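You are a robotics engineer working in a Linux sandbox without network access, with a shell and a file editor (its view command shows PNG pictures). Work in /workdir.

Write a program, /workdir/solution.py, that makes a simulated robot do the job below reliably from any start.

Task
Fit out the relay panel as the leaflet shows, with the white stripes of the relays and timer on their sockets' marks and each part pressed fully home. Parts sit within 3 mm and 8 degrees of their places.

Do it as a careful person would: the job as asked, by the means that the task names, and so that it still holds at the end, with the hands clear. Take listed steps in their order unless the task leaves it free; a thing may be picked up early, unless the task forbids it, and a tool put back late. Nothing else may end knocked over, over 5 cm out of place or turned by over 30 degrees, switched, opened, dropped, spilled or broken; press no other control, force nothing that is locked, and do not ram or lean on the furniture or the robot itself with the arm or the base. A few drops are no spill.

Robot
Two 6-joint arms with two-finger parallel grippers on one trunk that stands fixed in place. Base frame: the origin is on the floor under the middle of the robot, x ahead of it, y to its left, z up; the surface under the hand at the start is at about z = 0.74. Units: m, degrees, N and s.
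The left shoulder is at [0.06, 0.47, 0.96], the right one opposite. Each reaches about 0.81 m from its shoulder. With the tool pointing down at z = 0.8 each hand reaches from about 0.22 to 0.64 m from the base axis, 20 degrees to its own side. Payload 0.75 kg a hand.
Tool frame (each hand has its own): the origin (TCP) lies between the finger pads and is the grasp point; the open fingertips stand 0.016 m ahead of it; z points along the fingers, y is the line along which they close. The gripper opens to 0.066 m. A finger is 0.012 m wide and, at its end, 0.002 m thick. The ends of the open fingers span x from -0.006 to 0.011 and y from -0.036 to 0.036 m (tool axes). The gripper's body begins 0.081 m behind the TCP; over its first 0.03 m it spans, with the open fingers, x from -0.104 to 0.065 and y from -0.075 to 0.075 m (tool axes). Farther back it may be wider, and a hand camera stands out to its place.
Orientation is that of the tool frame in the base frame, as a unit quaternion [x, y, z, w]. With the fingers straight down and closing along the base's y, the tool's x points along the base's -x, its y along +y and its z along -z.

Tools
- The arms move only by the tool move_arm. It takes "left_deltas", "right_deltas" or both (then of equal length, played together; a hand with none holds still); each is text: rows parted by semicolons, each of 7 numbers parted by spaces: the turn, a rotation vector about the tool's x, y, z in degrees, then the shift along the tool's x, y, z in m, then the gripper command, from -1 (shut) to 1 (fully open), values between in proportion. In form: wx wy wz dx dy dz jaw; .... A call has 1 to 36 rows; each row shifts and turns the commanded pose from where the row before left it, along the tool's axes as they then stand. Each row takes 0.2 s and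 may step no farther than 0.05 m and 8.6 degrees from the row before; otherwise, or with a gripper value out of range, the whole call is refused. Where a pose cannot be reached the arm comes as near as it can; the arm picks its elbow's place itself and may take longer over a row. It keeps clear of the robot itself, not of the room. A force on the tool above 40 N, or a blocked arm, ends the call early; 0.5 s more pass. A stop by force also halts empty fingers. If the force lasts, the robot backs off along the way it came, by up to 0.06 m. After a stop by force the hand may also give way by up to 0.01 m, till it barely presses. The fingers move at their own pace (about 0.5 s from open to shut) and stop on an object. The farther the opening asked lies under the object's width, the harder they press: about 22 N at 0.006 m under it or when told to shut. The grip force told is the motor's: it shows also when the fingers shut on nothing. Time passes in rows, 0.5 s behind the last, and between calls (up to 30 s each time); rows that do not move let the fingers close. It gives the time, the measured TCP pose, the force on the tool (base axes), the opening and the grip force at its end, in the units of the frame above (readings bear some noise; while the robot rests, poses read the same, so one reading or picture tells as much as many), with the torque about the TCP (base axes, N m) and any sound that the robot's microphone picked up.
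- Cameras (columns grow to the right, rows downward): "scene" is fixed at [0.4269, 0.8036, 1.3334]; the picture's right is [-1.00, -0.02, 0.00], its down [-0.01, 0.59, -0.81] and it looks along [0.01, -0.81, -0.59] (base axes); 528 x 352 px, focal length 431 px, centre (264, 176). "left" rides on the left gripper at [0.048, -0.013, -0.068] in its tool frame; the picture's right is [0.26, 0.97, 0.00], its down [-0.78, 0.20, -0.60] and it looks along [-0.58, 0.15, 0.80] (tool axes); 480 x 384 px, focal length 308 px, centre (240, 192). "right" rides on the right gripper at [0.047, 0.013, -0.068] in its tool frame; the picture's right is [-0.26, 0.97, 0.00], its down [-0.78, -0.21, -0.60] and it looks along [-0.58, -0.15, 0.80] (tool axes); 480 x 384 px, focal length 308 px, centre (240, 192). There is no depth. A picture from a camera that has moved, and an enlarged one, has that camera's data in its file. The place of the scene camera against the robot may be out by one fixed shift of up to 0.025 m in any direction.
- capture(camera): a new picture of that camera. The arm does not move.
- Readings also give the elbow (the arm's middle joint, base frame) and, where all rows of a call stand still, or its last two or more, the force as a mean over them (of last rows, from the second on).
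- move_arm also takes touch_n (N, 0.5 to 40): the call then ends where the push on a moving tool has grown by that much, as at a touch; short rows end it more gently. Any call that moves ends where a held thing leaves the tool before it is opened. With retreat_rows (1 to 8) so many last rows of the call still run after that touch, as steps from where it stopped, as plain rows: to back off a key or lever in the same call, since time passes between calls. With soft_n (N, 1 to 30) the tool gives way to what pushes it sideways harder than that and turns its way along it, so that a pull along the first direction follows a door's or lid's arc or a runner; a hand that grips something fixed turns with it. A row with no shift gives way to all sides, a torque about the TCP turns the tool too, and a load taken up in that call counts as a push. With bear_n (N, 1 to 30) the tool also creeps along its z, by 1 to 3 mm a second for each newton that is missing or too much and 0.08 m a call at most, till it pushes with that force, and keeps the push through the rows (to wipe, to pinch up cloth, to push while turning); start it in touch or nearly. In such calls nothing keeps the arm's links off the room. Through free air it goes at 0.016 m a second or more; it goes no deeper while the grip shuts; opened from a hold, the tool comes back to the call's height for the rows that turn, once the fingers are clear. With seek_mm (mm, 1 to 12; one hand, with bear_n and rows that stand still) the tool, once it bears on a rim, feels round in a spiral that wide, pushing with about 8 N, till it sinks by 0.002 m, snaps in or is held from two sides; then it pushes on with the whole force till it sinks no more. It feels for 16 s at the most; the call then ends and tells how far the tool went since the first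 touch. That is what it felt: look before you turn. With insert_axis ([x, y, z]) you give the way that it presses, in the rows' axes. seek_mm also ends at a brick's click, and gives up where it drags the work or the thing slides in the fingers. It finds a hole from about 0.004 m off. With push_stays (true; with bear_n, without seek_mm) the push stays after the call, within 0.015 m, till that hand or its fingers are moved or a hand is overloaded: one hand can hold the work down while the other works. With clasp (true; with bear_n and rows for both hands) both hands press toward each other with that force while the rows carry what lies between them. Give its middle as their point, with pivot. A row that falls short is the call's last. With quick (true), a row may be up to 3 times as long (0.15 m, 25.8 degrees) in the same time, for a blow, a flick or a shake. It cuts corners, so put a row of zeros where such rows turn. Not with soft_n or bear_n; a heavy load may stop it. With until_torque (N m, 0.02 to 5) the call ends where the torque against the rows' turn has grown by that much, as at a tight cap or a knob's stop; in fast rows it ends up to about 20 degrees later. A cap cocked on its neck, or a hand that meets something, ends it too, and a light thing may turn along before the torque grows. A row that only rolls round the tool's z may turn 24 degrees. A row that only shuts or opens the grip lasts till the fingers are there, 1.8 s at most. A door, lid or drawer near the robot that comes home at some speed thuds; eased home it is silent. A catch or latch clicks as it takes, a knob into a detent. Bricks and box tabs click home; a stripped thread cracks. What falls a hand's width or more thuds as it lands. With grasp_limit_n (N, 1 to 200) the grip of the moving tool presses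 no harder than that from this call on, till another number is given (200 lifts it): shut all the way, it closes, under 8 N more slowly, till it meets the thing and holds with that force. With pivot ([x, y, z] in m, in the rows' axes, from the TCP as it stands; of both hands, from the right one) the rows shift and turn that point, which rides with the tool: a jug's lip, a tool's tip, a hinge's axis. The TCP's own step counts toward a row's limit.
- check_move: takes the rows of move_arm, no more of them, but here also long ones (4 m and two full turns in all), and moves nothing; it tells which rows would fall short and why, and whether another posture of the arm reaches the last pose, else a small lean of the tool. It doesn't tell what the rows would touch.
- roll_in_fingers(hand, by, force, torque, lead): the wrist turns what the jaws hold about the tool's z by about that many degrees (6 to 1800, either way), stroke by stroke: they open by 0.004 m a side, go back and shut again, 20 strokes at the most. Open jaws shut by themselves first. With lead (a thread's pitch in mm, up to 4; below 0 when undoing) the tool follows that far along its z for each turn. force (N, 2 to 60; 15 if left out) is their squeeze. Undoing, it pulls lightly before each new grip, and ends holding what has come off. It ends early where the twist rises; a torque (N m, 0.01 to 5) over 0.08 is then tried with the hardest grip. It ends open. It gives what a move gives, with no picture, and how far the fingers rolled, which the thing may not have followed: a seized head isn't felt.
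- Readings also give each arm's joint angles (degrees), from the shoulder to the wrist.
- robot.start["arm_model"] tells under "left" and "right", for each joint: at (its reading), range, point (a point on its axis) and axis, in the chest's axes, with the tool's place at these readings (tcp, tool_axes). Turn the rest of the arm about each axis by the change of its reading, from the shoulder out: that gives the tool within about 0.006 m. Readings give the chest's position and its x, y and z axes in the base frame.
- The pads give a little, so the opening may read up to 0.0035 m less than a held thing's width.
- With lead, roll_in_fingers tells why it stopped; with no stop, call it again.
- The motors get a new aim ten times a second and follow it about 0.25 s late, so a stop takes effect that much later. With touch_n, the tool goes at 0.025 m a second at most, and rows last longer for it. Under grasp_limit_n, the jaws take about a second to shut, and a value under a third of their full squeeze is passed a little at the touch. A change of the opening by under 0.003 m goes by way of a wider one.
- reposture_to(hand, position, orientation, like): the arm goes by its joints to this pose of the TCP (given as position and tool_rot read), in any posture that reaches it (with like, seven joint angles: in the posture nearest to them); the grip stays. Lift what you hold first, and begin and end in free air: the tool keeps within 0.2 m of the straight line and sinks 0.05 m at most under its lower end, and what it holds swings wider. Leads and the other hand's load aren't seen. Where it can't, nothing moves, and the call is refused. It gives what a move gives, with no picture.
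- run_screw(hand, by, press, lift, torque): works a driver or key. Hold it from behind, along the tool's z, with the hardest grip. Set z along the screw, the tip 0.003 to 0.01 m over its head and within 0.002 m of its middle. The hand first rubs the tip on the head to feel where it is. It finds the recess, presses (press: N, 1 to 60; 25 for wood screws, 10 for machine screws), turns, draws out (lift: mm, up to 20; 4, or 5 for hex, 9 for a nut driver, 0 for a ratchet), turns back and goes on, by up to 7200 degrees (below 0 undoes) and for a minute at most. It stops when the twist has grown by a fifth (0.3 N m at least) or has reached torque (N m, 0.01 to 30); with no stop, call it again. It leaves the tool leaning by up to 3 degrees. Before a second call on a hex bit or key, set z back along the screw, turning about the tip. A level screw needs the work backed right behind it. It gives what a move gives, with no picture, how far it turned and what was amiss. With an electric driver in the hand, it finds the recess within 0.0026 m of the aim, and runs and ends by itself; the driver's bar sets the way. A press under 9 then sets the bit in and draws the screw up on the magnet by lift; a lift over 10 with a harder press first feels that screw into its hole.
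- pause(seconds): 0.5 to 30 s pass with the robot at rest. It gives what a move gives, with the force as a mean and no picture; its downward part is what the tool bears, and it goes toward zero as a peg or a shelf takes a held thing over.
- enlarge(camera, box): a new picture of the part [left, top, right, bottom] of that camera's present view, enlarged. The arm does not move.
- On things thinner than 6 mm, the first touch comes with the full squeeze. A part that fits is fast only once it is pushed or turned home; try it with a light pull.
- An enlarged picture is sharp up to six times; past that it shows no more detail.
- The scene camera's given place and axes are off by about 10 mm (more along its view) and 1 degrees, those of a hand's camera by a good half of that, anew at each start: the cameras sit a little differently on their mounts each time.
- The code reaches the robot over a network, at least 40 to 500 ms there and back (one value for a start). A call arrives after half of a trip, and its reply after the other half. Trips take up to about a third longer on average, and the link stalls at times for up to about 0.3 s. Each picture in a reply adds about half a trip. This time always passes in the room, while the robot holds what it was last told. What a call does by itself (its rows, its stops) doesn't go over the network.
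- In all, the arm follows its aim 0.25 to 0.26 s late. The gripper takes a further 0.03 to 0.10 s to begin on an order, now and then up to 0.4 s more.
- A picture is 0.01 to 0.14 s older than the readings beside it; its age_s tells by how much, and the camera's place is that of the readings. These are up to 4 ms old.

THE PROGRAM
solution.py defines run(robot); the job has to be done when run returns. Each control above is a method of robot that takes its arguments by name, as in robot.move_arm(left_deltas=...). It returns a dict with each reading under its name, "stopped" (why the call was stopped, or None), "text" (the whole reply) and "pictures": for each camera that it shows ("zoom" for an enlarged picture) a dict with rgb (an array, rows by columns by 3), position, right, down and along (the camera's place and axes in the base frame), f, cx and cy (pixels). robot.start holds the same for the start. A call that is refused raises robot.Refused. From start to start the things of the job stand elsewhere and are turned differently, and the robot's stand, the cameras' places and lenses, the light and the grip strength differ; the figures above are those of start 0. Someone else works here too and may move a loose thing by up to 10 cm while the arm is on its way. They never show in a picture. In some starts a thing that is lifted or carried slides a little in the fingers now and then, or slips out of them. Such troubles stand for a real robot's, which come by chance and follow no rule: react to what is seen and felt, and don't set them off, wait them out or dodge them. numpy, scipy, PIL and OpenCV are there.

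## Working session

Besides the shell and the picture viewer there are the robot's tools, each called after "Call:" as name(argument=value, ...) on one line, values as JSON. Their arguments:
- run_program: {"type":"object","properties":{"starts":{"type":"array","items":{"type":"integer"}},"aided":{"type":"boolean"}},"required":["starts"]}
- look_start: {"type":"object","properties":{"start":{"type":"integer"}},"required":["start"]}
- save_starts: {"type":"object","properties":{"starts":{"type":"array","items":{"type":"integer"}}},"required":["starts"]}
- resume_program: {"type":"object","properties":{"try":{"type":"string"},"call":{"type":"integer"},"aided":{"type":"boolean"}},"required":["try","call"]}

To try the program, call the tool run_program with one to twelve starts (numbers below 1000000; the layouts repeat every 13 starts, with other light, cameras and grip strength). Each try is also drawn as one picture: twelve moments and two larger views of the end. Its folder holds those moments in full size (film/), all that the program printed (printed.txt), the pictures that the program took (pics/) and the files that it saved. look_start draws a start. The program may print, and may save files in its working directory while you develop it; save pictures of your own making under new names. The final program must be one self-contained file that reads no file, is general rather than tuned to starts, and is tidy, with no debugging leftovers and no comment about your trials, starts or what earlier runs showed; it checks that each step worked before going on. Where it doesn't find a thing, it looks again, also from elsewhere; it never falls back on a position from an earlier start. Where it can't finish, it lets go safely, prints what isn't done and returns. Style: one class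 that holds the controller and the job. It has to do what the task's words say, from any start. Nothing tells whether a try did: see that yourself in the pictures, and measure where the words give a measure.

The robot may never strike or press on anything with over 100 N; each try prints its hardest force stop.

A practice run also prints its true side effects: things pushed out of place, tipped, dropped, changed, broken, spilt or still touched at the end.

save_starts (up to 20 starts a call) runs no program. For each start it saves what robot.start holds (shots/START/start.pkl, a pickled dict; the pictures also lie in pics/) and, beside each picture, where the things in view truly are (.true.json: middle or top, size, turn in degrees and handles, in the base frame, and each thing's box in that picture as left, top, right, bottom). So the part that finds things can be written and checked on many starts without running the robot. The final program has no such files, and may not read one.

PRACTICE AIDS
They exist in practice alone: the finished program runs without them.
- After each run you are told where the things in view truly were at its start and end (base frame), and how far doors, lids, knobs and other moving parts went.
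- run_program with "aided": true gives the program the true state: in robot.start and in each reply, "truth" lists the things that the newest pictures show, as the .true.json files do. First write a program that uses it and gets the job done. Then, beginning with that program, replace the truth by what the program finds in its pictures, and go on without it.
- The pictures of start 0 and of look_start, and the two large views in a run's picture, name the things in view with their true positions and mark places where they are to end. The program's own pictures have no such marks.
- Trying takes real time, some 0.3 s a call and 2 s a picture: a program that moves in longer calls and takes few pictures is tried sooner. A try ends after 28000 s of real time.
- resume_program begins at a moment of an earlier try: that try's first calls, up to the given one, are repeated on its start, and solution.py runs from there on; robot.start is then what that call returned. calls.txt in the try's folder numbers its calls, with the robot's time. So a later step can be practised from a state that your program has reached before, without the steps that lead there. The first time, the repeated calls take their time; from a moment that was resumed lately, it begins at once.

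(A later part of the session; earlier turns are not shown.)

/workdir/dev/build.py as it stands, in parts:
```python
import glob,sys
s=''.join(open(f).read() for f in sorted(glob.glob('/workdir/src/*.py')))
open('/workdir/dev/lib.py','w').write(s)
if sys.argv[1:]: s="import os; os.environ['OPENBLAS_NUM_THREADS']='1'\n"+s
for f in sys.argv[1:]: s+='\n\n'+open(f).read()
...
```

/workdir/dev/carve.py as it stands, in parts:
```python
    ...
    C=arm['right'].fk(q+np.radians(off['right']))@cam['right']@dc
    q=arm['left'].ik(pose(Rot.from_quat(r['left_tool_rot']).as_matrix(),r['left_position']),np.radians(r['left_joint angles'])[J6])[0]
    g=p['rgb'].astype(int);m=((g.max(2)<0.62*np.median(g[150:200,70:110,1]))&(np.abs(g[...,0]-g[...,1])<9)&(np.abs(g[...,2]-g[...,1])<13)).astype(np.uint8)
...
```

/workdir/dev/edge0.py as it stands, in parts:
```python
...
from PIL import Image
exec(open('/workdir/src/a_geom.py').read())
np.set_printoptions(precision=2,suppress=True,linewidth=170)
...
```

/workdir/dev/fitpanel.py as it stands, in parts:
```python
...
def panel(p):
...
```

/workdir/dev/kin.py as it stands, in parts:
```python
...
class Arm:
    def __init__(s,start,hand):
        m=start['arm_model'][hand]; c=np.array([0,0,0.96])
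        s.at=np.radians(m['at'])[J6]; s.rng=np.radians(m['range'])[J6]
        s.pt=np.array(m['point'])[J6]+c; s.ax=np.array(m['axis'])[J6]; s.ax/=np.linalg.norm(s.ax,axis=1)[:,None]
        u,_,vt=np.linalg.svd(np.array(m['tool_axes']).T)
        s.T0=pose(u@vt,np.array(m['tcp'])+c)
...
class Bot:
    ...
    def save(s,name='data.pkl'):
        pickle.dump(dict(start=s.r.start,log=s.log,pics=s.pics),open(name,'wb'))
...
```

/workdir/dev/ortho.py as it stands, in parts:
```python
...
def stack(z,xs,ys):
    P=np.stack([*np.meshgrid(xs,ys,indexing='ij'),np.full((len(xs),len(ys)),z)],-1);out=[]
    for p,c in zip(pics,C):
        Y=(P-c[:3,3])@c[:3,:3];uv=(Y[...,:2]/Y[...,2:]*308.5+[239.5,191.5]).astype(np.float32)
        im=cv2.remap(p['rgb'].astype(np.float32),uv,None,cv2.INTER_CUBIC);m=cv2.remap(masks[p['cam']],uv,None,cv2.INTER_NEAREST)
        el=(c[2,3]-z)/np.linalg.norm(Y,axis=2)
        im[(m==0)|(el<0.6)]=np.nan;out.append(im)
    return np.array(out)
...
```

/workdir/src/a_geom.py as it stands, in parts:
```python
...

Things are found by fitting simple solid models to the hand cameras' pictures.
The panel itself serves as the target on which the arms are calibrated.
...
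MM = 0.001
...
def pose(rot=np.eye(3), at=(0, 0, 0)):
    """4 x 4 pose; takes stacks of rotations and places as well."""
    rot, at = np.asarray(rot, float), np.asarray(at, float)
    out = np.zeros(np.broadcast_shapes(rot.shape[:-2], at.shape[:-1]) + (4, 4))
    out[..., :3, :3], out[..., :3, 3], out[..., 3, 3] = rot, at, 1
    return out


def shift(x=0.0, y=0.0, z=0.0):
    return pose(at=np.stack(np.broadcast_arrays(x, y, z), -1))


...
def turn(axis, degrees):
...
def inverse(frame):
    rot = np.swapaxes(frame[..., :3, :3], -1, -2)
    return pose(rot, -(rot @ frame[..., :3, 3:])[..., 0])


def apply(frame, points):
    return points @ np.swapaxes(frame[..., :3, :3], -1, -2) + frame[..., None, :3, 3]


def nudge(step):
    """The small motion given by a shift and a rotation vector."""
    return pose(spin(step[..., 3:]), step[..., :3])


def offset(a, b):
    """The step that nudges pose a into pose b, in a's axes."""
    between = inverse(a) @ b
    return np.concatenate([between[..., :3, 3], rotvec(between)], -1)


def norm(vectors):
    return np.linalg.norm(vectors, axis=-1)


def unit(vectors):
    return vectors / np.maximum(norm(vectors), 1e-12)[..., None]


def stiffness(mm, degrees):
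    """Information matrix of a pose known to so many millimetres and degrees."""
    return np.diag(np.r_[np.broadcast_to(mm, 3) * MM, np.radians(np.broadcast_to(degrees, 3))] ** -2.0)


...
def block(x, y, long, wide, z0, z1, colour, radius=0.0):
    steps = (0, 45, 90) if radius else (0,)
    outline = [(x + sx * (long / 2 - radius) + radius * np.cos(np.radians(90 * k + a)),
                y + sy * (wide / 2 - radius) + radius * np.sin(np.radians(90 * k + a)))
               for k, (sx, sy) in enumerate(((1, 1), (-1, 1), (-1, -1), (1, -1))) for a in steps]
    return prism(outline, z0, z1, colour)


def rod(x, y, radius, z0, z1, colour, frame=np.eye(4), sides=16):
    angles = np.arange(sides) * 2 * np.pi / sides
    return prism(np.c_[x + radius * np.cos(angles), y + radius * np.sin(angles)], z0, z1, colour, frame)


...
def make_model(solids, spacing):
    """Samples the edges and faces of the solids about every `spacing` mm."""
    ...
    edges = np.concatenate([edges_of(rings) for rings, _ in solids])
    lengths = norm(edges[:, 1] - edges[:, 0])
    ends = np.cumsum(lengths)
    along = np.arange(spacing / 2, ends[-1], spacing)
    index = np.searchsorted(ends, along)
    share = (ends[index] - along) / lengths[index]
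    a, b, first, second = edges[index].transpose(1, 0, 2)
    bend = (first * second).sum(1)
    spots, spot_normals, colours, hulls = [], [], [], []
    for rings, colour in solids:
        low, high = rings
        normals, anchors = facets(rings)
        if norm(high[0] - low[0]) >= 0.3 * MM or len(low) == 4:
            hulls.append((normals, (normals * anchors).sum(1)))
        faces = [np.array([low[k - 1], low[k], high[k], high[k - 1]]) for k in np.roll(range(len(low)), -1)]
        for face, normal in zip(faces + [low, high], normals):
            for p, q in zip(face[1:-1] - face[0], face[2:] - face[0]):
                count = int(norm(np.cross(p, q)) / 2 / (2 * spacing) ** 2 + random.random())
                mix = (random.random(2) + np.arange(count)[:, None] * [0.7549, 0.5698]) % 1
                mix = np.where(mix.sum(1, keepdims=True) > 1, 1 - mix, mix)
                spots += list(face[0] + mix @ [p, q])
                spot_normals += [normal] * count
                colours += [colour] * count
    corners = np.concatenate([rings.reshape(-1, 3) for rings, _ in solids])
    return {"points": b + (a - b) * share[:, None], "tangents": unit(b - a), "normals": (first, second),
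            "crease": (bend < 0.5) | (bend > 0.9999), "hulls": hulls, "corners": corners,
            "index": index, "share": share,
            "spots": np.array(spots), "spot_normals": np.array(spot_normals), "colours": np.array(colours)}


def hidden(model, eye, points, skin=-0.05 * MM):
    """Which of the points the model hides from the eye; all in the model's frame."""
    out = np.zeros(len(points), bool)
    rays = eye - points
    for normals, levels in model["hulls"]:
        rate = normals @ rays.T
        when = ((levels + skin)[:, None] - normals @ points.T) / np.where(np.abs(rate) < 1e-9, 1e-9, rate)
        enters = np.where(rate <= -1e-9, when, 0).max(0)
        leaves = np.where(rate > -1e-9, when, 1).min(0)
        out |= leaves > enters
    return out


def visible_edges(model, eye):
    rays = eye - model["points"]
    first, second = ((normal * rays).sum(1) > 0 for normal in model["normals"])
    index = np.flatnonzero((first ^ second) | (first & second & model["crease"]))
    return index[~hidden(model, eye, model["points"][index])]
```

View /workdir/view/a.png

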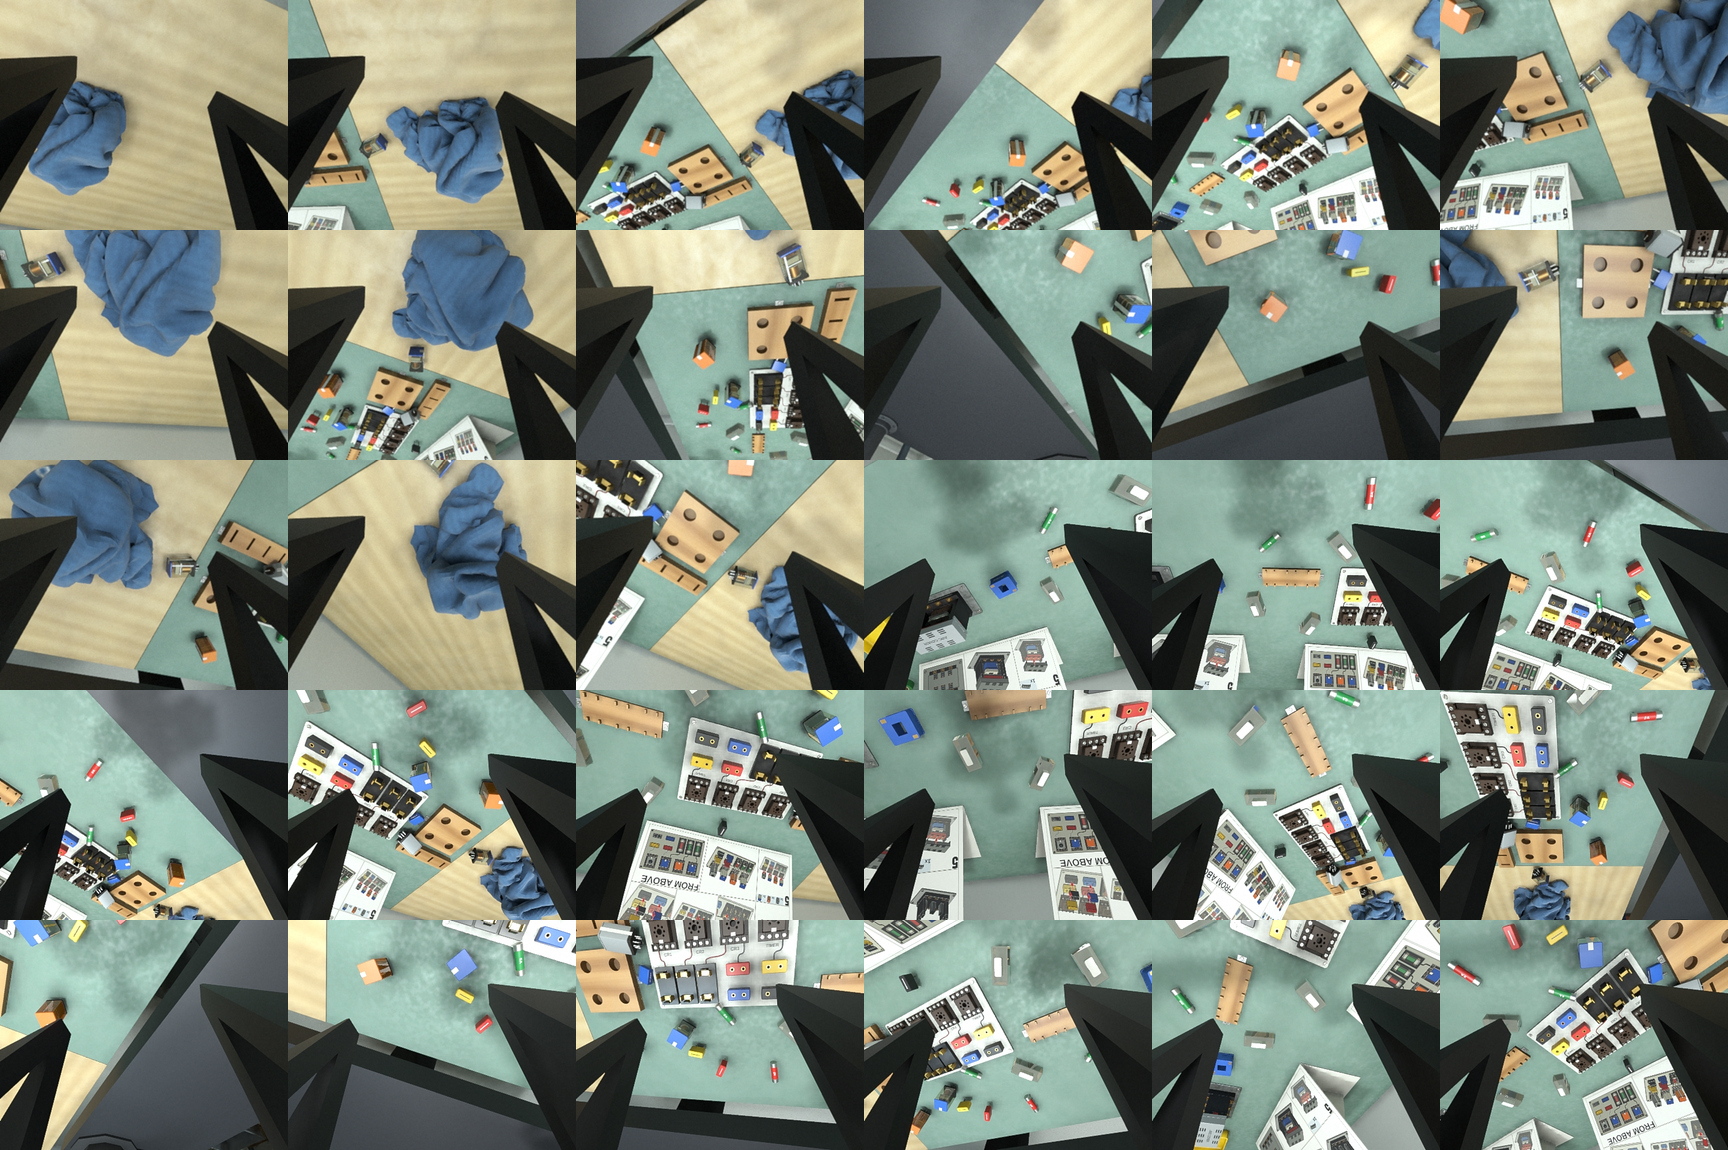

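```bash
cd /workdir; sed -n 1,200p dev/fitfinger.py | grep -n -A14 -E "^def (fingers|coarse)"
cat > src/b_models.py <<'E'


# ---------------------------------------------------------------- the things of the job
# The panel's x points away from the robot. A part's frame is that of its seat on the panel.

ALONG_X = turn("y", 90)
FUSE_SEATS = [(-42, 102), (-42, 62), (-42, 22)]
PLUG_SEATS = {"red": (-18, -36), "yellow": (-18, -96), "blue": (-62, -36), "black": (-62, -96)}
RELAY_SEATS = [(50, 93), (50, 31), (50, -31), (50, -93)]


def panel_solids():
    solids = [block(0, 0, 176.4, 262.4, 0, 6, "white", 3)]
    solids += [rod(81 * a, 124 * b, 3.4, 6, 6.8, "steel") for a in (-1, 1) for b in (-1, 1)]
    for x, y in RELAY_SEATS:
        solids += [block(x, y, 58, 46.2, 6, 13.8, "black"), block(x, y, 34.6, 33, 13.8, 23, "black", 1.5),
                   block(x - 14.7, y, 5.9, 7.7, 23, 23.2, "white"), rod(x, y, 4.1, 23, 23.1, "black")]
        for side in (-1, 1):
            solids += [block(x + side * 23.1, y + end, 11.7, 1.6, 13.8, 17.3, "black") for end in (-22.4, 22.4)]
            solids += [rod(x + side * 23.2, y + 11.13 * (k - 1.5), 2.9, 15.9, 16, "steel") for k in range(4)]
    for x, y in FUSE_SEATS:
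        solids.append(block(x, y, 71.6, 35.7, 6, 15.8, "black"))
        for side in (-1, 1):
            solids += [block(x + side * 21, y, 8.9, 13.9, 15.8, 20.5, "brass"),
                       block(x + side * 27.9, y, 1.9, 11.8, 15.8, 32.6, "black")]
            solids += [block(x + side * 21, y + jaw, 8.9, 3.1, 15.8, 33, "brass") for jaw in (-9.3, 9.3)]
    for colour, (x, y) in PLUG_SEATS.items():
        solids.append(block(x, y, 19.8, 39.8, 6, 23.2, colour, 2))
        for pin in (-9.5, 9.5):
            solids += [rod(x, y + pin, 3.3, 23.8, 23.9, "brass"), rod(x, y + pin, 1.95, 23.9, 24, "black")]
    return solids


def finger_solids(opening):
    """The tapering ends of the two fingers, in the tool's frame."""
    def ring(x0, x1, y0, y1, z):
        return [(x0, y0, z), (x1, y0, z), (x1, y1, z), (x0, y1, z)]

    rings = np.array([ring(-17.8, 16.7, 4.3, 21.2, -28), ring(-2, 8, 0, 1.75, 16)]) * MM + [0, opening / 2, 0]
    return [(rings, "black"), (rings[:, ::-1] * [1, -1, 1], "black")]
E
cat > src/c_vision.py <<'E'


# ---------------------------------------------------------------- pictures

LOOK_DOWN = np.diag([1.0, -1.0, -1.0])
DIRECTIONS = 8


def camera_of(picture):
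    left, _, right = np.linalg.svd(np.array([picture["right"], picture["down"], picture["along"]]).T)
    return pose(left @ right, picture["position"])


def make_view(picture, camera):
    """A picture with its camera's pose; `free` marks the pixels that show the room."""
    rgb = np.ascontiguousarray(picture["rgb"], np.uint8)
    return {"rgb": rgb, "camera": camera, "f": picture["f"], "free": np.ones(rgb.shape[:2], np.uint8),
            "centre": np.array([picture["cx"], picture["cy"]]) - 0.5}


def project(view, seen):
    """Pixels of points given in the camera's frame."""
    return seen[..., :2] / np.maximum(seen[..., 2:], 1e-3) * view["f"] + view["centre"]


def pixels(view, points):
    return project(view, apply(inverse(view["camera"]), points))


def lookup(image, at):
    """The image's values at the pixels; zero outside it."""
    column, row = np.moveaxis(np.rint(at).astype(int), -1, 0)
    rows, columns = image.shape[:2]
    values = image[row.clip(0, rows - 1), column.clip(0, columns - 1)]
    values[(row < 0) | (row >= rows) | (column < 0) | (column >= columns)] = 0
    return values


def silhouette(view, solids, frame, grow=0):
    mask = np.zeros_like(view["free"])
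    to_camera = inverse(view["camera"]) @ frame
    for rings, _ in solids:
        at = project(view, apply(to_camera, rings.reshape(-1, 3))).clip(-3e4, 3e4)
        hull = cv2.convexHull(np.rint(at).astype(np.int32))
        cv2.fillConvexPoly(mask, hull, 1)
        if grow:
            cv2.polylines(mask, [hull], True, 1, 2 * int(grow))
    return mask


def without(view, mask):
    return {**view, "free": view["free"] & (mask == 0)}


def rectify(view, site, half, pixel):
    """The view as if its camera looked straight down, cut to a square round the site."""
    count = int(half / pixel)
    eye = view["camera"][:3, 3]
    seen = LOOK_DOWN @ (site - eye)
    out = {"camera": pose(LOOK_DOWN, eye), "f": seen[2] / pixel, "centre": count - seen[:2] / pixel}
    source, target = (np.array([[v["f"], 0, v["centre"][0]], [0, v["f"], v["centre"][1]], [0, 0, 1]])
                      for v in (view, out))
    warp = target @ LOOK_DOWN @ view["camera"][:3, :3] @ np.linalg.inv(source)
    smooth = cv2.GaussianBlur(view["rgb"], (0, 0), 0.4 * pixel * view["f"] / norm(seen))
    out["rgb"] = cv2.warpPerspective(smooth, warp, (2 * count + 1,) * 2, borderMode=cv2.BORDER_REPLICATE)
    out["free"] = cv2.warpPerspective(view["free"], warp, (2 * count + 1,) * 2, flags=cv2.INTER_NEAREST)
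    return out


def ramp(value, low, high):
    return np.clip((value - low) / (high - low), 0, 1)


def likeness(rgb):
    """How much each pixel looks like each of the colours that the models name, from 0 to 1."""
    hsv = cv2.cvtColor(rgb.reshape(-1, 1, 3).astype(np.float32), cv2.COLOR_RGB2HSV).reshape(rgb.shape)
    hue, depth, light = np.moveaxis(hsv, -1, 0)
    depth = depth * light / (light + 12)

    def tint(middle, width, pale, deep):
        return ramp(np.abs((hue - middle + 180) % 360 - 180), width + 6, width) * ramp(depth, pale, deep)

    mat = tint(152, 22, 0.08, 0.14) * ramp(depth, 0.46, 0.38)
    plain = ramp(depth, 0.3, 0.18) * (1 - mat)
    return {"red": tint(357, 11, 0.2, 0.35), "orange": tint(21, 8, 0.35, 0.6), "yellow": tint(50, 7, 0.35, 0.5),
            "green": tint(138, 16, 0.33, 0.45), "blue": tint(221, 11, 0.2, 0.35), "mat": mat,
            "wood": tint(35, 12, 0.15, 0.22), "brass": tint(45, 12, 0.2, 0.35), "clear": 0.5 * (1 - mat),
            "black": ramp(light, 110, 70) * ramp(depth * light, 35, 22) * (1 - mat * ramp(light, 35, 55)),
            "white": plain * ramp(light, 100, 190), "grey": plain * ramp(light, 40, 65), "steel": 0.8 * plain}


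def edge_maps(view):
    """For each direction, how surely an edge of that direction runs near each pixel."""
    image = view["rgb"].astype(np.float32)
    dx, dy = (cv2.Sobel(image, -1, *order, scale=0.125) for order in ((1, 0), (0, 1)))
    xx, yy, xy = (dx * dx).sum(2), (dy * dy).sum(2), (dx * dy).sum(2)
    contrast = (xx + yy) / (image.mean(2) + 40) ** 2
    strength = contrast / (contrast + 0.1 ** 2) * np.minimum(contrast / cv2.dilate(contrast + 1e-9, None) * 1.5, 1)
    angle = np.arctan2(2 * xy, xx - yy)
    maps = [strength * ramp(np.cos(angle - 2 * np.pi * k / DIRECTIONS), 0.5, 0.95) for k in range(DIRECTIONS)]
    maps = np.array([cv2.GaussianBlur(cv2.dilate(one, None), (0, 0), 0.9) for one in maps])
    return maps - cv2.blur(maps.mean(0), (9, 9)) - 0.1


def search(model, frames, views, site, reach, pixel, stride=2):
    """Tries each of the poses at every level shift up to `reach`; gives the scores and the best shifted poses."""
    span = norm(apply(frames, model["corners"][::3]) - site).max()
    steps = np.arange(-int(reach / pixel / stride), int(reach / pixel / stride) + 1) * stride
    across, down = (grid.ravel() for grid in np.meshgrid(steps, steps))
    names, colours = np.unique(model["colours"], return_inverse=True)
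    total = np.zeros((len(frames), len(across)), np.float32)
    for view in views:
        view = rectify(view, site, reach + 1.4 * span, pixel)
        like, size = likeness(view["rgb"]), len(view["rgb"])
        cues = (np.concatenate([edge_maps(view), [like[name] - 0.35 for name in names]]) * view["free"]).ravel()
        to_camera = inverse(view["camera"]) @ frames
        eyes = inverse(to_camera)[:, None, :3, 3]
        at = project(view, apply(to_camera, model["points"]))
        run = project(view, apply(to_camera, model["points"] + pixel * model["tangents"])) - at
        direction = np.rint(np.arctan2(run[..., 0], -run[..., 1]) / np.pi * DIRECTIONS).astype(int) % DIRECTIONS
        facing = (unit(eyes - model["spots"]) * model["spot_normals"]).sum(-1).clip(0)
        weights = np.hstack([outlined(model, eyes) * norm(run).clip(0, 1), facing]).astype(np.float32)
        channel = np.hstack([direction, np.broadcast_to(DIRECTIONS + colours, facing.shape)])
        at = np.hstack([at, project(view, apply(to_camera, model["spots"]))])
        at = np.rint(at).astype(int).clip(steps[-1], size - 1 - steps[-1])
        index = (channel * size + at[..., 1]) * size + at[..., 0]
        for score, weight, place in zip(total, weights, index):
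            score += weight[weight > 0] @ cues[place[weight > 0, None] + down * size + across]
    best = total.argmax(1)
    return total.max(1), shift(across[best] * pixel, -down[best] * pixel) @ frames


def find_edges(model, frame, view, reach):
    """For each visible point on the model's edges, the three strongest picture edges across it."""
    to_camera = inverse(view["camera"]) @ frame
    index = visible_edges(model, inverse(to_camera)[:3, 3])
    seen = apply(to_camera, model["points"][index])
    at = project(view, seen)
    run = project(view, seen + model["tangents"][index] @ to_camera[:3, :3].T * 1e-4) - at
    keep = (seen[:, 2] > 0.02) & (lookup(view["free"], at) > 0) & (norm(run) * seen[:, 2] > 0.25e-4 * view["f"])
    if not keep.any():
        return None
    index, at, run = index[keep], at[keep], unit(run[keep])
    normal = run[:, ::-1] * [1, -1]
    steps = np.arange(-reach - 1.5, reach + 1.6, 0.5)
    line = (at[:, None] + steps[:, None] * normal[:, None]).astype(np.float32)
    profile = sum(cv2.remap(view["rgb"], line + (k * run[:, None]).astype(np.float32), None, cv2.INTER_LINEAR,
                            borderMode=cv2.BORDER_REPLICATE).astype(np.float32) for k in (-1.5, -0.5, 0.5, 1.5))
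    profile = cv2.GaussianBlur(profile / 4, (5, 1), 1.0)
    slope = norm(profile[:, 2:] - profile[:, :-2])
    before, here, after = slope[:, :-2], slope[:, 1:-1], slope[:, 2:]
    contrast = np.where((here > before) & (here >= after), here / (profile[:, 2:-2].mean(2) + 40), 0)
    place = steps[2:-2] + 0.25 * (after - before) / np.maximum(2 * here - before - after, 1e-6)
    order = np.argsort(-contrast, 1)[:, :3]
    contrast, place = np.take_along_axis(contrast, order, 1), np.take_along_axis(place, order, 1).clip(-99, 99)
    return {"index": index, "normal": normal, "level": (at * normal).sum(1)[:, None] + place,
            "weight": contrast ** 2 / (contrast ** 2 + 0.1 ** 2) * np.sqrt(contrast / (contrast[:, :1] + 1e-9))}


def misfit(model, frame, view, edges, blur):
    """How far each edge point is off in pixels, its weight, and how a nudge of the model moves it."""
    to_camera, points, normal = inverse(view["camera"]) @ frame, model["points"][edges["index"]], edges["normal"]
    seen = apply(to_camera, points)
    off = edges["level"] - (project(view, seen) * normal).sum(1)[:, None]
    weight = edges["weight"] * np.exp(-0.5 * (off / blur) ** 2)
    support = weight.sum(1)
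    rate = np.c_[normal, -(normal * seen[:, :2]).sum(1) / seen[:, 2]] * view["f"] / seen[:, 2:] @ to_camera[:3, :3]
    return (weight * off).sum(1) / (support + 1e-12), support / (support + 0.15), np.c_[rate, np.cross(points, rate)]


def refine(model, frame, views, blurs, prior, anchor=None):
    """Fits the model's edges to the views, from coarse to fine; `blurs` are in millimetres.

    Gives the pose, the information that the views hold on it, and the share of the edges that were found.
    """
    anchor = frame if anchor is None else anchor
    for blur in blurs:
        widths = [max(blur * MM * view["f"] / norm(view["camera"][:3, 3] - frame[:3, 3]), 0.6) for view in views]
        found = [find_edges(model, frame, view, 2.5 * width) for view, width in zip(views, widths)]
        for _ in range(4):
            information, pull, weights = np.zeros((6, 6)), -prior @ offset(anchor, frame), [np.zeros(3)]
            for view, edges, width in zip(views, found, widths):
                if edges:
                    off, weight, rate = misfit(model, frame, view, edges, width)
                    information += rate.T * weight @ rate / width ** 2
                    pull += rate.T @ (weight * off) / width ** 2
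                    weights.append(weight)
            frame = frame @ nudge(np.linalg.solve(information + prior, pull))
    return frame, information, np.concatenate(weights).mean()


def find_mount(view, opening):
    """Where a hand's camera truly sits on its tool, from the outline of the open fingers."""
    model = make_model(finger_solids(opening), 0.7)
    model["crease"][:] = False
    model["normals"][:, model["points"][:, 2] < -0.022] = 0
    index = visible_edges(model, view["camera"][:3, 3])
    points, outward = model["points"][index], unit(model["normals"].sum(0)[index]) * 0.8 * MM
    light = ramp(cv2.GaussianBlur(view["rgb"].max(2).astype(np.float32), (0, 0), 1.0), 30, 100)
    moves = np.stack(np.meshgrid(*[np.arange(-15, 15.1, 1.0) * MM] * 3), -1).reshape(31, -1, 1, 3)
    contrast = np.array([(lookup(light, pixels(view, (points + outward)[::3] + move))
                          - lookup(light, pixels(view, (points - outward)[::3] + move))).sum(1) for move in moves])
    start = pose(at=moves.reshape(-1, 3)[contrast.argmax()])
    fingers, _, support = refine(model, start, [view], (1, 0.5, 0.25, 0.2), stiffness(5, 0.4), np.eye(4))
    return inverse(fingers) @ view["camera"], support
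E
python3 - <<'E'
p='/workdir/src/a_geom.py';s=open(p).read()
s=s.replace('"normals": (first, second),','"normals": np.array([first, second]),')
s=s[:s.index('def hidden(')]+'''def hidden(model, eye, points, skin=-0.05 * MM):
    """Which of the points the model hides from the eye; all in the model's frame."""
    out = np.zeros(len(points), bool)
    rays = eye - points
    towards = unit(rays)
    for normals, levels, middle, radius in model["hulls"]:
        distance = max(norm(eye - middle), radius)
        near = np.flatnonzero(towards @ (eye - middle) >= np.sqrt(distance ** 2 - radius ** 2))
        rate = normals @ rays[near].T
        when = ((levels + skin)[:, None] - normals @ points[near].T) / np.where(np.abs(rate) < 1e-9, 1e-9, rate)
        out[near] |= np.where(rate > -1e-9, when, 1).min(0) > np.where(rate <= -1e-9, when, 0).max(0)
    return out


def outlined(model, eye):
    """Which edge points would show from the eye if nothing stood in front of them."""
    first, second = ((normal * (eye - model["points"])).sum(-1) > 0 for normal in model["normals"])
    return (first ^ second) | (first & second & model["crease"])


def visible_edges(model, eye):
    index = np.flatnonzero(outlined(model, eye))
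    return index[~hidden(model, eye, model["points"][index])]
'''
s=s.replace("hulls.append((normals, (normals * anchors).sum(1)))","middle = rings.mean((0, 1))\n            hulls.append((normals, (normals * anchors).sum(1), middle, norm(rings - middle).max()))")
s=s.replace('''def norm(vectors):
    return np.linalg.norm(vectors, axis=-1)''','''def carried(frame):
    """Matrix that rewrites a nudge in the frame's axes as one in its parent's."""
    rot = frame[:3, :3]
    return np.block([[rot, np.cross(frame[:3, 3], rot.T).T], [np.zeros((3, 3)), rot]])


def norm(vectors):
    return np.sqrt(np.einsum("...i,...i->...", vectors, vectors))''')
open(p,'w').write(s)
E
cat > dev/u.py <<'E'
import os; os.environ['OPENBLAS_NUM_THREADS']='1'
import sys,pickle,time,glob
from PIL import Image
for _f in sorted(glob.glob('/workdir/src/*.py')): exec(compile(open(_f).read(),_f,'exec'))
np.set_printoptions(precision=2,suppress=True,linewidth=170)
U=np.array([1e3]*3+[57.3]*3)
def draw(view,items,scale=1,box=None,col=(255,0,255)):
    im=cv2.resize(view['rgb'],None,fx=scale,fy=scale,interpolation=cv2.INTER_CUBIC)
    fr=cv2.resize(view['free'],im.shape[1::-1],interpolation=cv2.INTER_NEAREST);im[fr==0]=im[fr==0]//2+np.uint8([50,0,0])
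    for model,T in items:
        M=inverse(view['camera'])@T;idx=visible_edges(model,inverse(M)[:3,3]);Y=apply(M,model['points'][idx])
        for u,v in (project(view,Y[Y[:,2]>0.01])+0.5)*scale-0.5:
            if abs(u)<1e4 and abs(v)<1e4: cv2.circle(im,(int(u*16),int(v*16)),10,col,-1,cv2.LINE_AA,4)
    if box is not None: im=im[int(box[1]*scale):int(box[3]*scale),int(box[0]*scale):int(box[2]*scale)]
    return im
def crop(view,p,half=0.05,n=200):
    Y=apply(inverse(view['camera']),np.array([p]))[0];c=project(view,Y);k=n/2/(half*view['f']/Y[2])
    A=np.array([[k,0,n/2-k*c[0]],[0,k,n/2-k*c[1]]])
    return dict(rgb=cv2.warpAffine(view['rgb'],A,(n,n),flags=cv2.INTER_CUBIC),free=cv2.warpAffine(view['free'],A,(n,n),flags=cv2.INTER_NEAREST),camera=view['camera'],f=view['f']*k,centre=A@np.r_[view['centre'],1])
def sheet(ims,cols,out='/workdir/view/a.png',labels=None):
    h,w=ims[0].shape[:2];S=np.zeros((-(-len(ims)//cols)*h,cols*w,3),np.uint8)
    for i,im in enumerate(ims):
        im=np.ascontiguousarray(im if im.shape[:2]==(h,w) else cv2.resize(im,(w,h)))
        if labels:
            for c,t in(((0,0,0),3),((255,255,0),1)): cv2.putText(im,str(labels[i]),(2,12),0,.42,c,t,cv2.LINE_AA)
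        S[i//cols*h:i//cols*h+h,i%cols*w:i%cols*w+w]=im
    Image.fromarray(S).save(out)
def nominal(start,h):
    m=start['arm_model'][h];u,_,vt=np.linalg.svd(np.array(m['tool_axes']).T)
    return inverse(pose(u@vt,np.array(m['tcp'])+[0,0,.96]))@camera_of(start['pictures'][h])
E
cat > dev/t_panel.py <<'E'
from u import *
t=time.time();fine=make_model(panel_solids(),3);rough=make_model(panel_solids(),9);print(time.time()-t,len(fine['points']),len(rough['points']),len(rough['spots']))
k=~hidden(rough,np.array([0,0,9.]),rough['spots']+rough['spot_normals']*1e-4)
for n in('spots','spot_normals','colours'):rough[n]=rough[n][k]
ims=[];lab=[]
for f in sorted(glob.glob('/workdir/runs/011*/data.pkl')):
    D=pickle.load(open(f,'rb'))
    for h,i in(('left',4),('right',19)):
        N=nominal(D['start'],h);t=time.time();p=D['pics'][i]
        M,s=find_mount(make_view(D['start']['pictures'][h],N),.066);M2,s2=find_mount(make_view(p,N),.066);t1=time.time()
        tool=camera_of(p)@inverse(N);v=make_view(p,tool@M);v=without(v,silhouette(v,finger_solids(.066),tool,3))
        site=np.array([.5,0,.755])
        sc,fr=search(rough,shift(.5,0,.74)@turn('z',np.arange(-24,25,4)),[v],site,.26,.005);t2=time.time()
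        T,H,sup=refine(fine,fr[sc.argmax()],[v],(6,4,2.5,1.5,.8),stiffness(20,4))
        print(f[-13:-9],h,offset(N,M)*U,'%.2f %.2f'%(s,s2),offset(inverse(M),inverse(M2))*U,'%.0f'%sc.max(),T[:3,3],'%.2f'%sup,'%.1f %.1f %.1f'%(t1-t,t2-t1,time.time()-t2))
        ims.append(draw(v,[(fine,T)],.85));lab.append('%.2f'%sup)
sheet(ims,4,labels=lab)
E
cd dev; python3 t_panel.py
```

```text
3:def fingers(p,op):
4-    out=[]
5-    for s in(1,-1):
6-        rings=np.array([[(x,s*(op/2+y),z) for x,y in((b,d),(a,d),(a,c),(b,c))][::s] for a,b,c,d,z in((p['xc'],p['xd'],p['yi'],p['yo'],-28),(p['xa'],p['xb'],p['y0'],p['t'],p['zt']))])*MM
7-        out.append((rings,'black'))
8-    return out
9-par=dict(xa=0,xb=8,y0=0,t=2,zt=16,xc=-20.3,xd=19.3,yi=3.1,yo=23.5)
10-def C(p):
11-    return kin.campose(p)
12-groups=[]
13-for s in range(13):
14-    d=pickle.load(open(f'shots/{s}/start.pkl','rb'))
15-    for h in('left','right'):
16-        c=inverse(kin.Arm(d,h).T0)@C(d['pictures'][h]);groups.append([np.eye(4),[mkview(d['pictures'][h],c)],stiffness(6,.05)])
17:def coarse(m,v):
18-    # darkness match over shifts
19-    g=cv2.GaussianBlur(v['rgb'].max(2).astype(np.float32),(0,0),2).clip(50,90)
20-    idx=visible_edges(m,v['cam'][:3,3]);r=v['cam'][:3,3]-m['points'][idx];a,b=[n[idx] for n in m['normals']];k=((a*r).sum(1)>0)^((b*r).sum(1)>0);k&=m['points'][idx,2]>-.015
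21-    P=m['points'][idx][k];o=unit(np.cross(m['tangents'][idx][k],r[k]));o*=np.sign((o*(a+b)[k]).sum(1))[:,None]*.0012
22-    S=np.stack(np.meshgrid(*[np.arange(-12,12.1,1)*MM]*3),-1).reshape(-1,3);f=lambda Q:cv2.remap(g,project(v,apply(inverse(v['cam']),Q[None]+S[:,None])).astype(np.float32),None,1,borderMode=1).mean(1)
23-    return pose(at=S[np.argmax(f(P+o)-f(P-o))])
24-m=make_model(fingers(par,66),1)
25-for G in groups: G[0]=coarse(m,G[1][0])
26-for it in range(14):
27-    st,d=fit_params(lambda p:fingers(p,66),par,groups,1,(4,) if it<4 else (2,) if it<8 else (1,),fixed=('y0','zt','xb'),lam=3)
28-    if it<10:
29-        for G in groups:G[0]=pose(at=G[0][:3,3])
30-print(st.mean(0),par)
31-m=make_model(fingers(par,66),1)
0.3093445301055908 4469 1490 605
rt26 left [-6.75  1.73  1.32 -0.22  0.19 -0.29] 0.80 0.82 [-0.02 -0.05  0.04  0.07  0.06 -0.04] 164 [0.53 0.08 0.73] 0.70 0.5 0.2 0.1
rt26 right [-1.66  2.56  2.58  0.11  0.11 -0.34] 0.83 0.85 [-0.02  0.02 -0.04  0.04  0.13  0.04] 172 [0.51 0.08 0.74] 0.65 0.5 0.1 0.1
rt27 left [-2.75 -6.1   2.03  0.15 -0.05 -0.04] 0.82 0.85 [-0.02 -0.05  0.    0.   -0.01 -0.04] 187 [ 0.52 -0.04  0.74] 0.69 0.4 0.1 0.1
rt27 right [ 2.67  1.64  4.09 -0.1   0.65 -0.03] 0.83 0.85 [-0.02  0.   -0.04  0.05  0.04 -0.01] 142 [ 0.55 -0.05  0.75] 0.69 0.4 0.1 0.0
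rt28 left [-5.24  5.18  1.35  0.52  0.38 -0.2 ] 0.79 0.84 [ 0.04 -0.01 -0.18  0.26  0.06  0.07] 140 [0.51 0.17 0.73] 0.69 0.4 0.1 0.0
rt28 right [  1.03   0.09 -13.47  -0.12  -0.15   0.47] 0.84 0.85 [-0.03 -0.04  0.01 -0.02 -0.01 -0.01] 182 [0.55 0.14 0.74] 0.69 0.4 0.1 0.1
rt29 left [  3.1    0.69 -14.86  -0.27   0.65   0.17] 0.79 0.80 [-0.05  0.03 -0.02  0.06 -0.05  0.06] 185 [0.52 0.05 0.74] 0.68 0.4 0.1 0.0
rt29 right [ 0.47 -0.19 -0.3  -0.22 -0.28  0.27] 0.83 0.85 [-0.01 -0.02 -0.   -0.02  0.1  -0.02] 185 [0.54 0.06 0.74] 0.65 0.4 0.1 0.0
rt31 left [ 1.51  1.48  5.45 -0.91  0.75  0.47] 0.85 0.84 [-0.02 -0.01  0.02  0.03  0.04  0.01] 168 [0.51 0.05 0.74] 0.76 0.4 0.1 0.0
rt31 right [ 6.27  3.12 -2.24  0.01 -0.31 -0.04] 0.84 0.86 [-0.01  0.01  0.01  0.04  0.07  0.02] 223 [0.53 0.08 0.75] 0.73 0.3 0.1 0.0
rt32 left [ 2.6  -6.56 -8.75  0.35  0.85  0.11] 0.85 0.83 [-0.01  0.01  0.14 -0.07  0.14 -0.09] 223 [0.49 0.14 0.74] 0.73 0.4 0.1 0.0
rt32 right [ 0.89 -3.43  2.94 -0.25 -0.11  0.13] 0.84 0.85 [-0.04 -0.01  0.04  0.05  0.04  0.05] 187 [0.49 0.09 0.73] 0.69 0.4 0.1 0.0
rt33 left [-7.12  3.05 13.79  0.07  0.25  0.32] 0.79 0.85 [-0.03 -0.02 -0.03 -0.03  0.06 -0.03] 146 [ 0.51 -0.17  0.73] 0.69 0.3 0.1 0.0
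rt33 right [ 0.26 -2.07 -7.17 -0.12 -0.34  0.3 ] 0.81 0.83 [ 0.02  0.03 -0.04 -0.06  0.05  0.02] 157 [ 0.48 -0.21  0.74] 0.74 0.4 0.1 0.0
rt35 left [-1.46  2.39  6.92  0.41  0.12  0.14] 0.84 0.84 [ 0.01  0.01 -0.11  0.02  0.04  0.01] 196 [ 0.53 -0.15  0.75] 0.66 0.3 0.1 0.0
rt35 right [ 5.33 -0.43  7.5  -0.02 -0.07  0.01] 0.84 0.84 [-0.05  0.03  0.06  0.13  0.01  0.11] 177 [ 0.54 -0.14  0.75] 0.74 0.4 0.1 0.0
```

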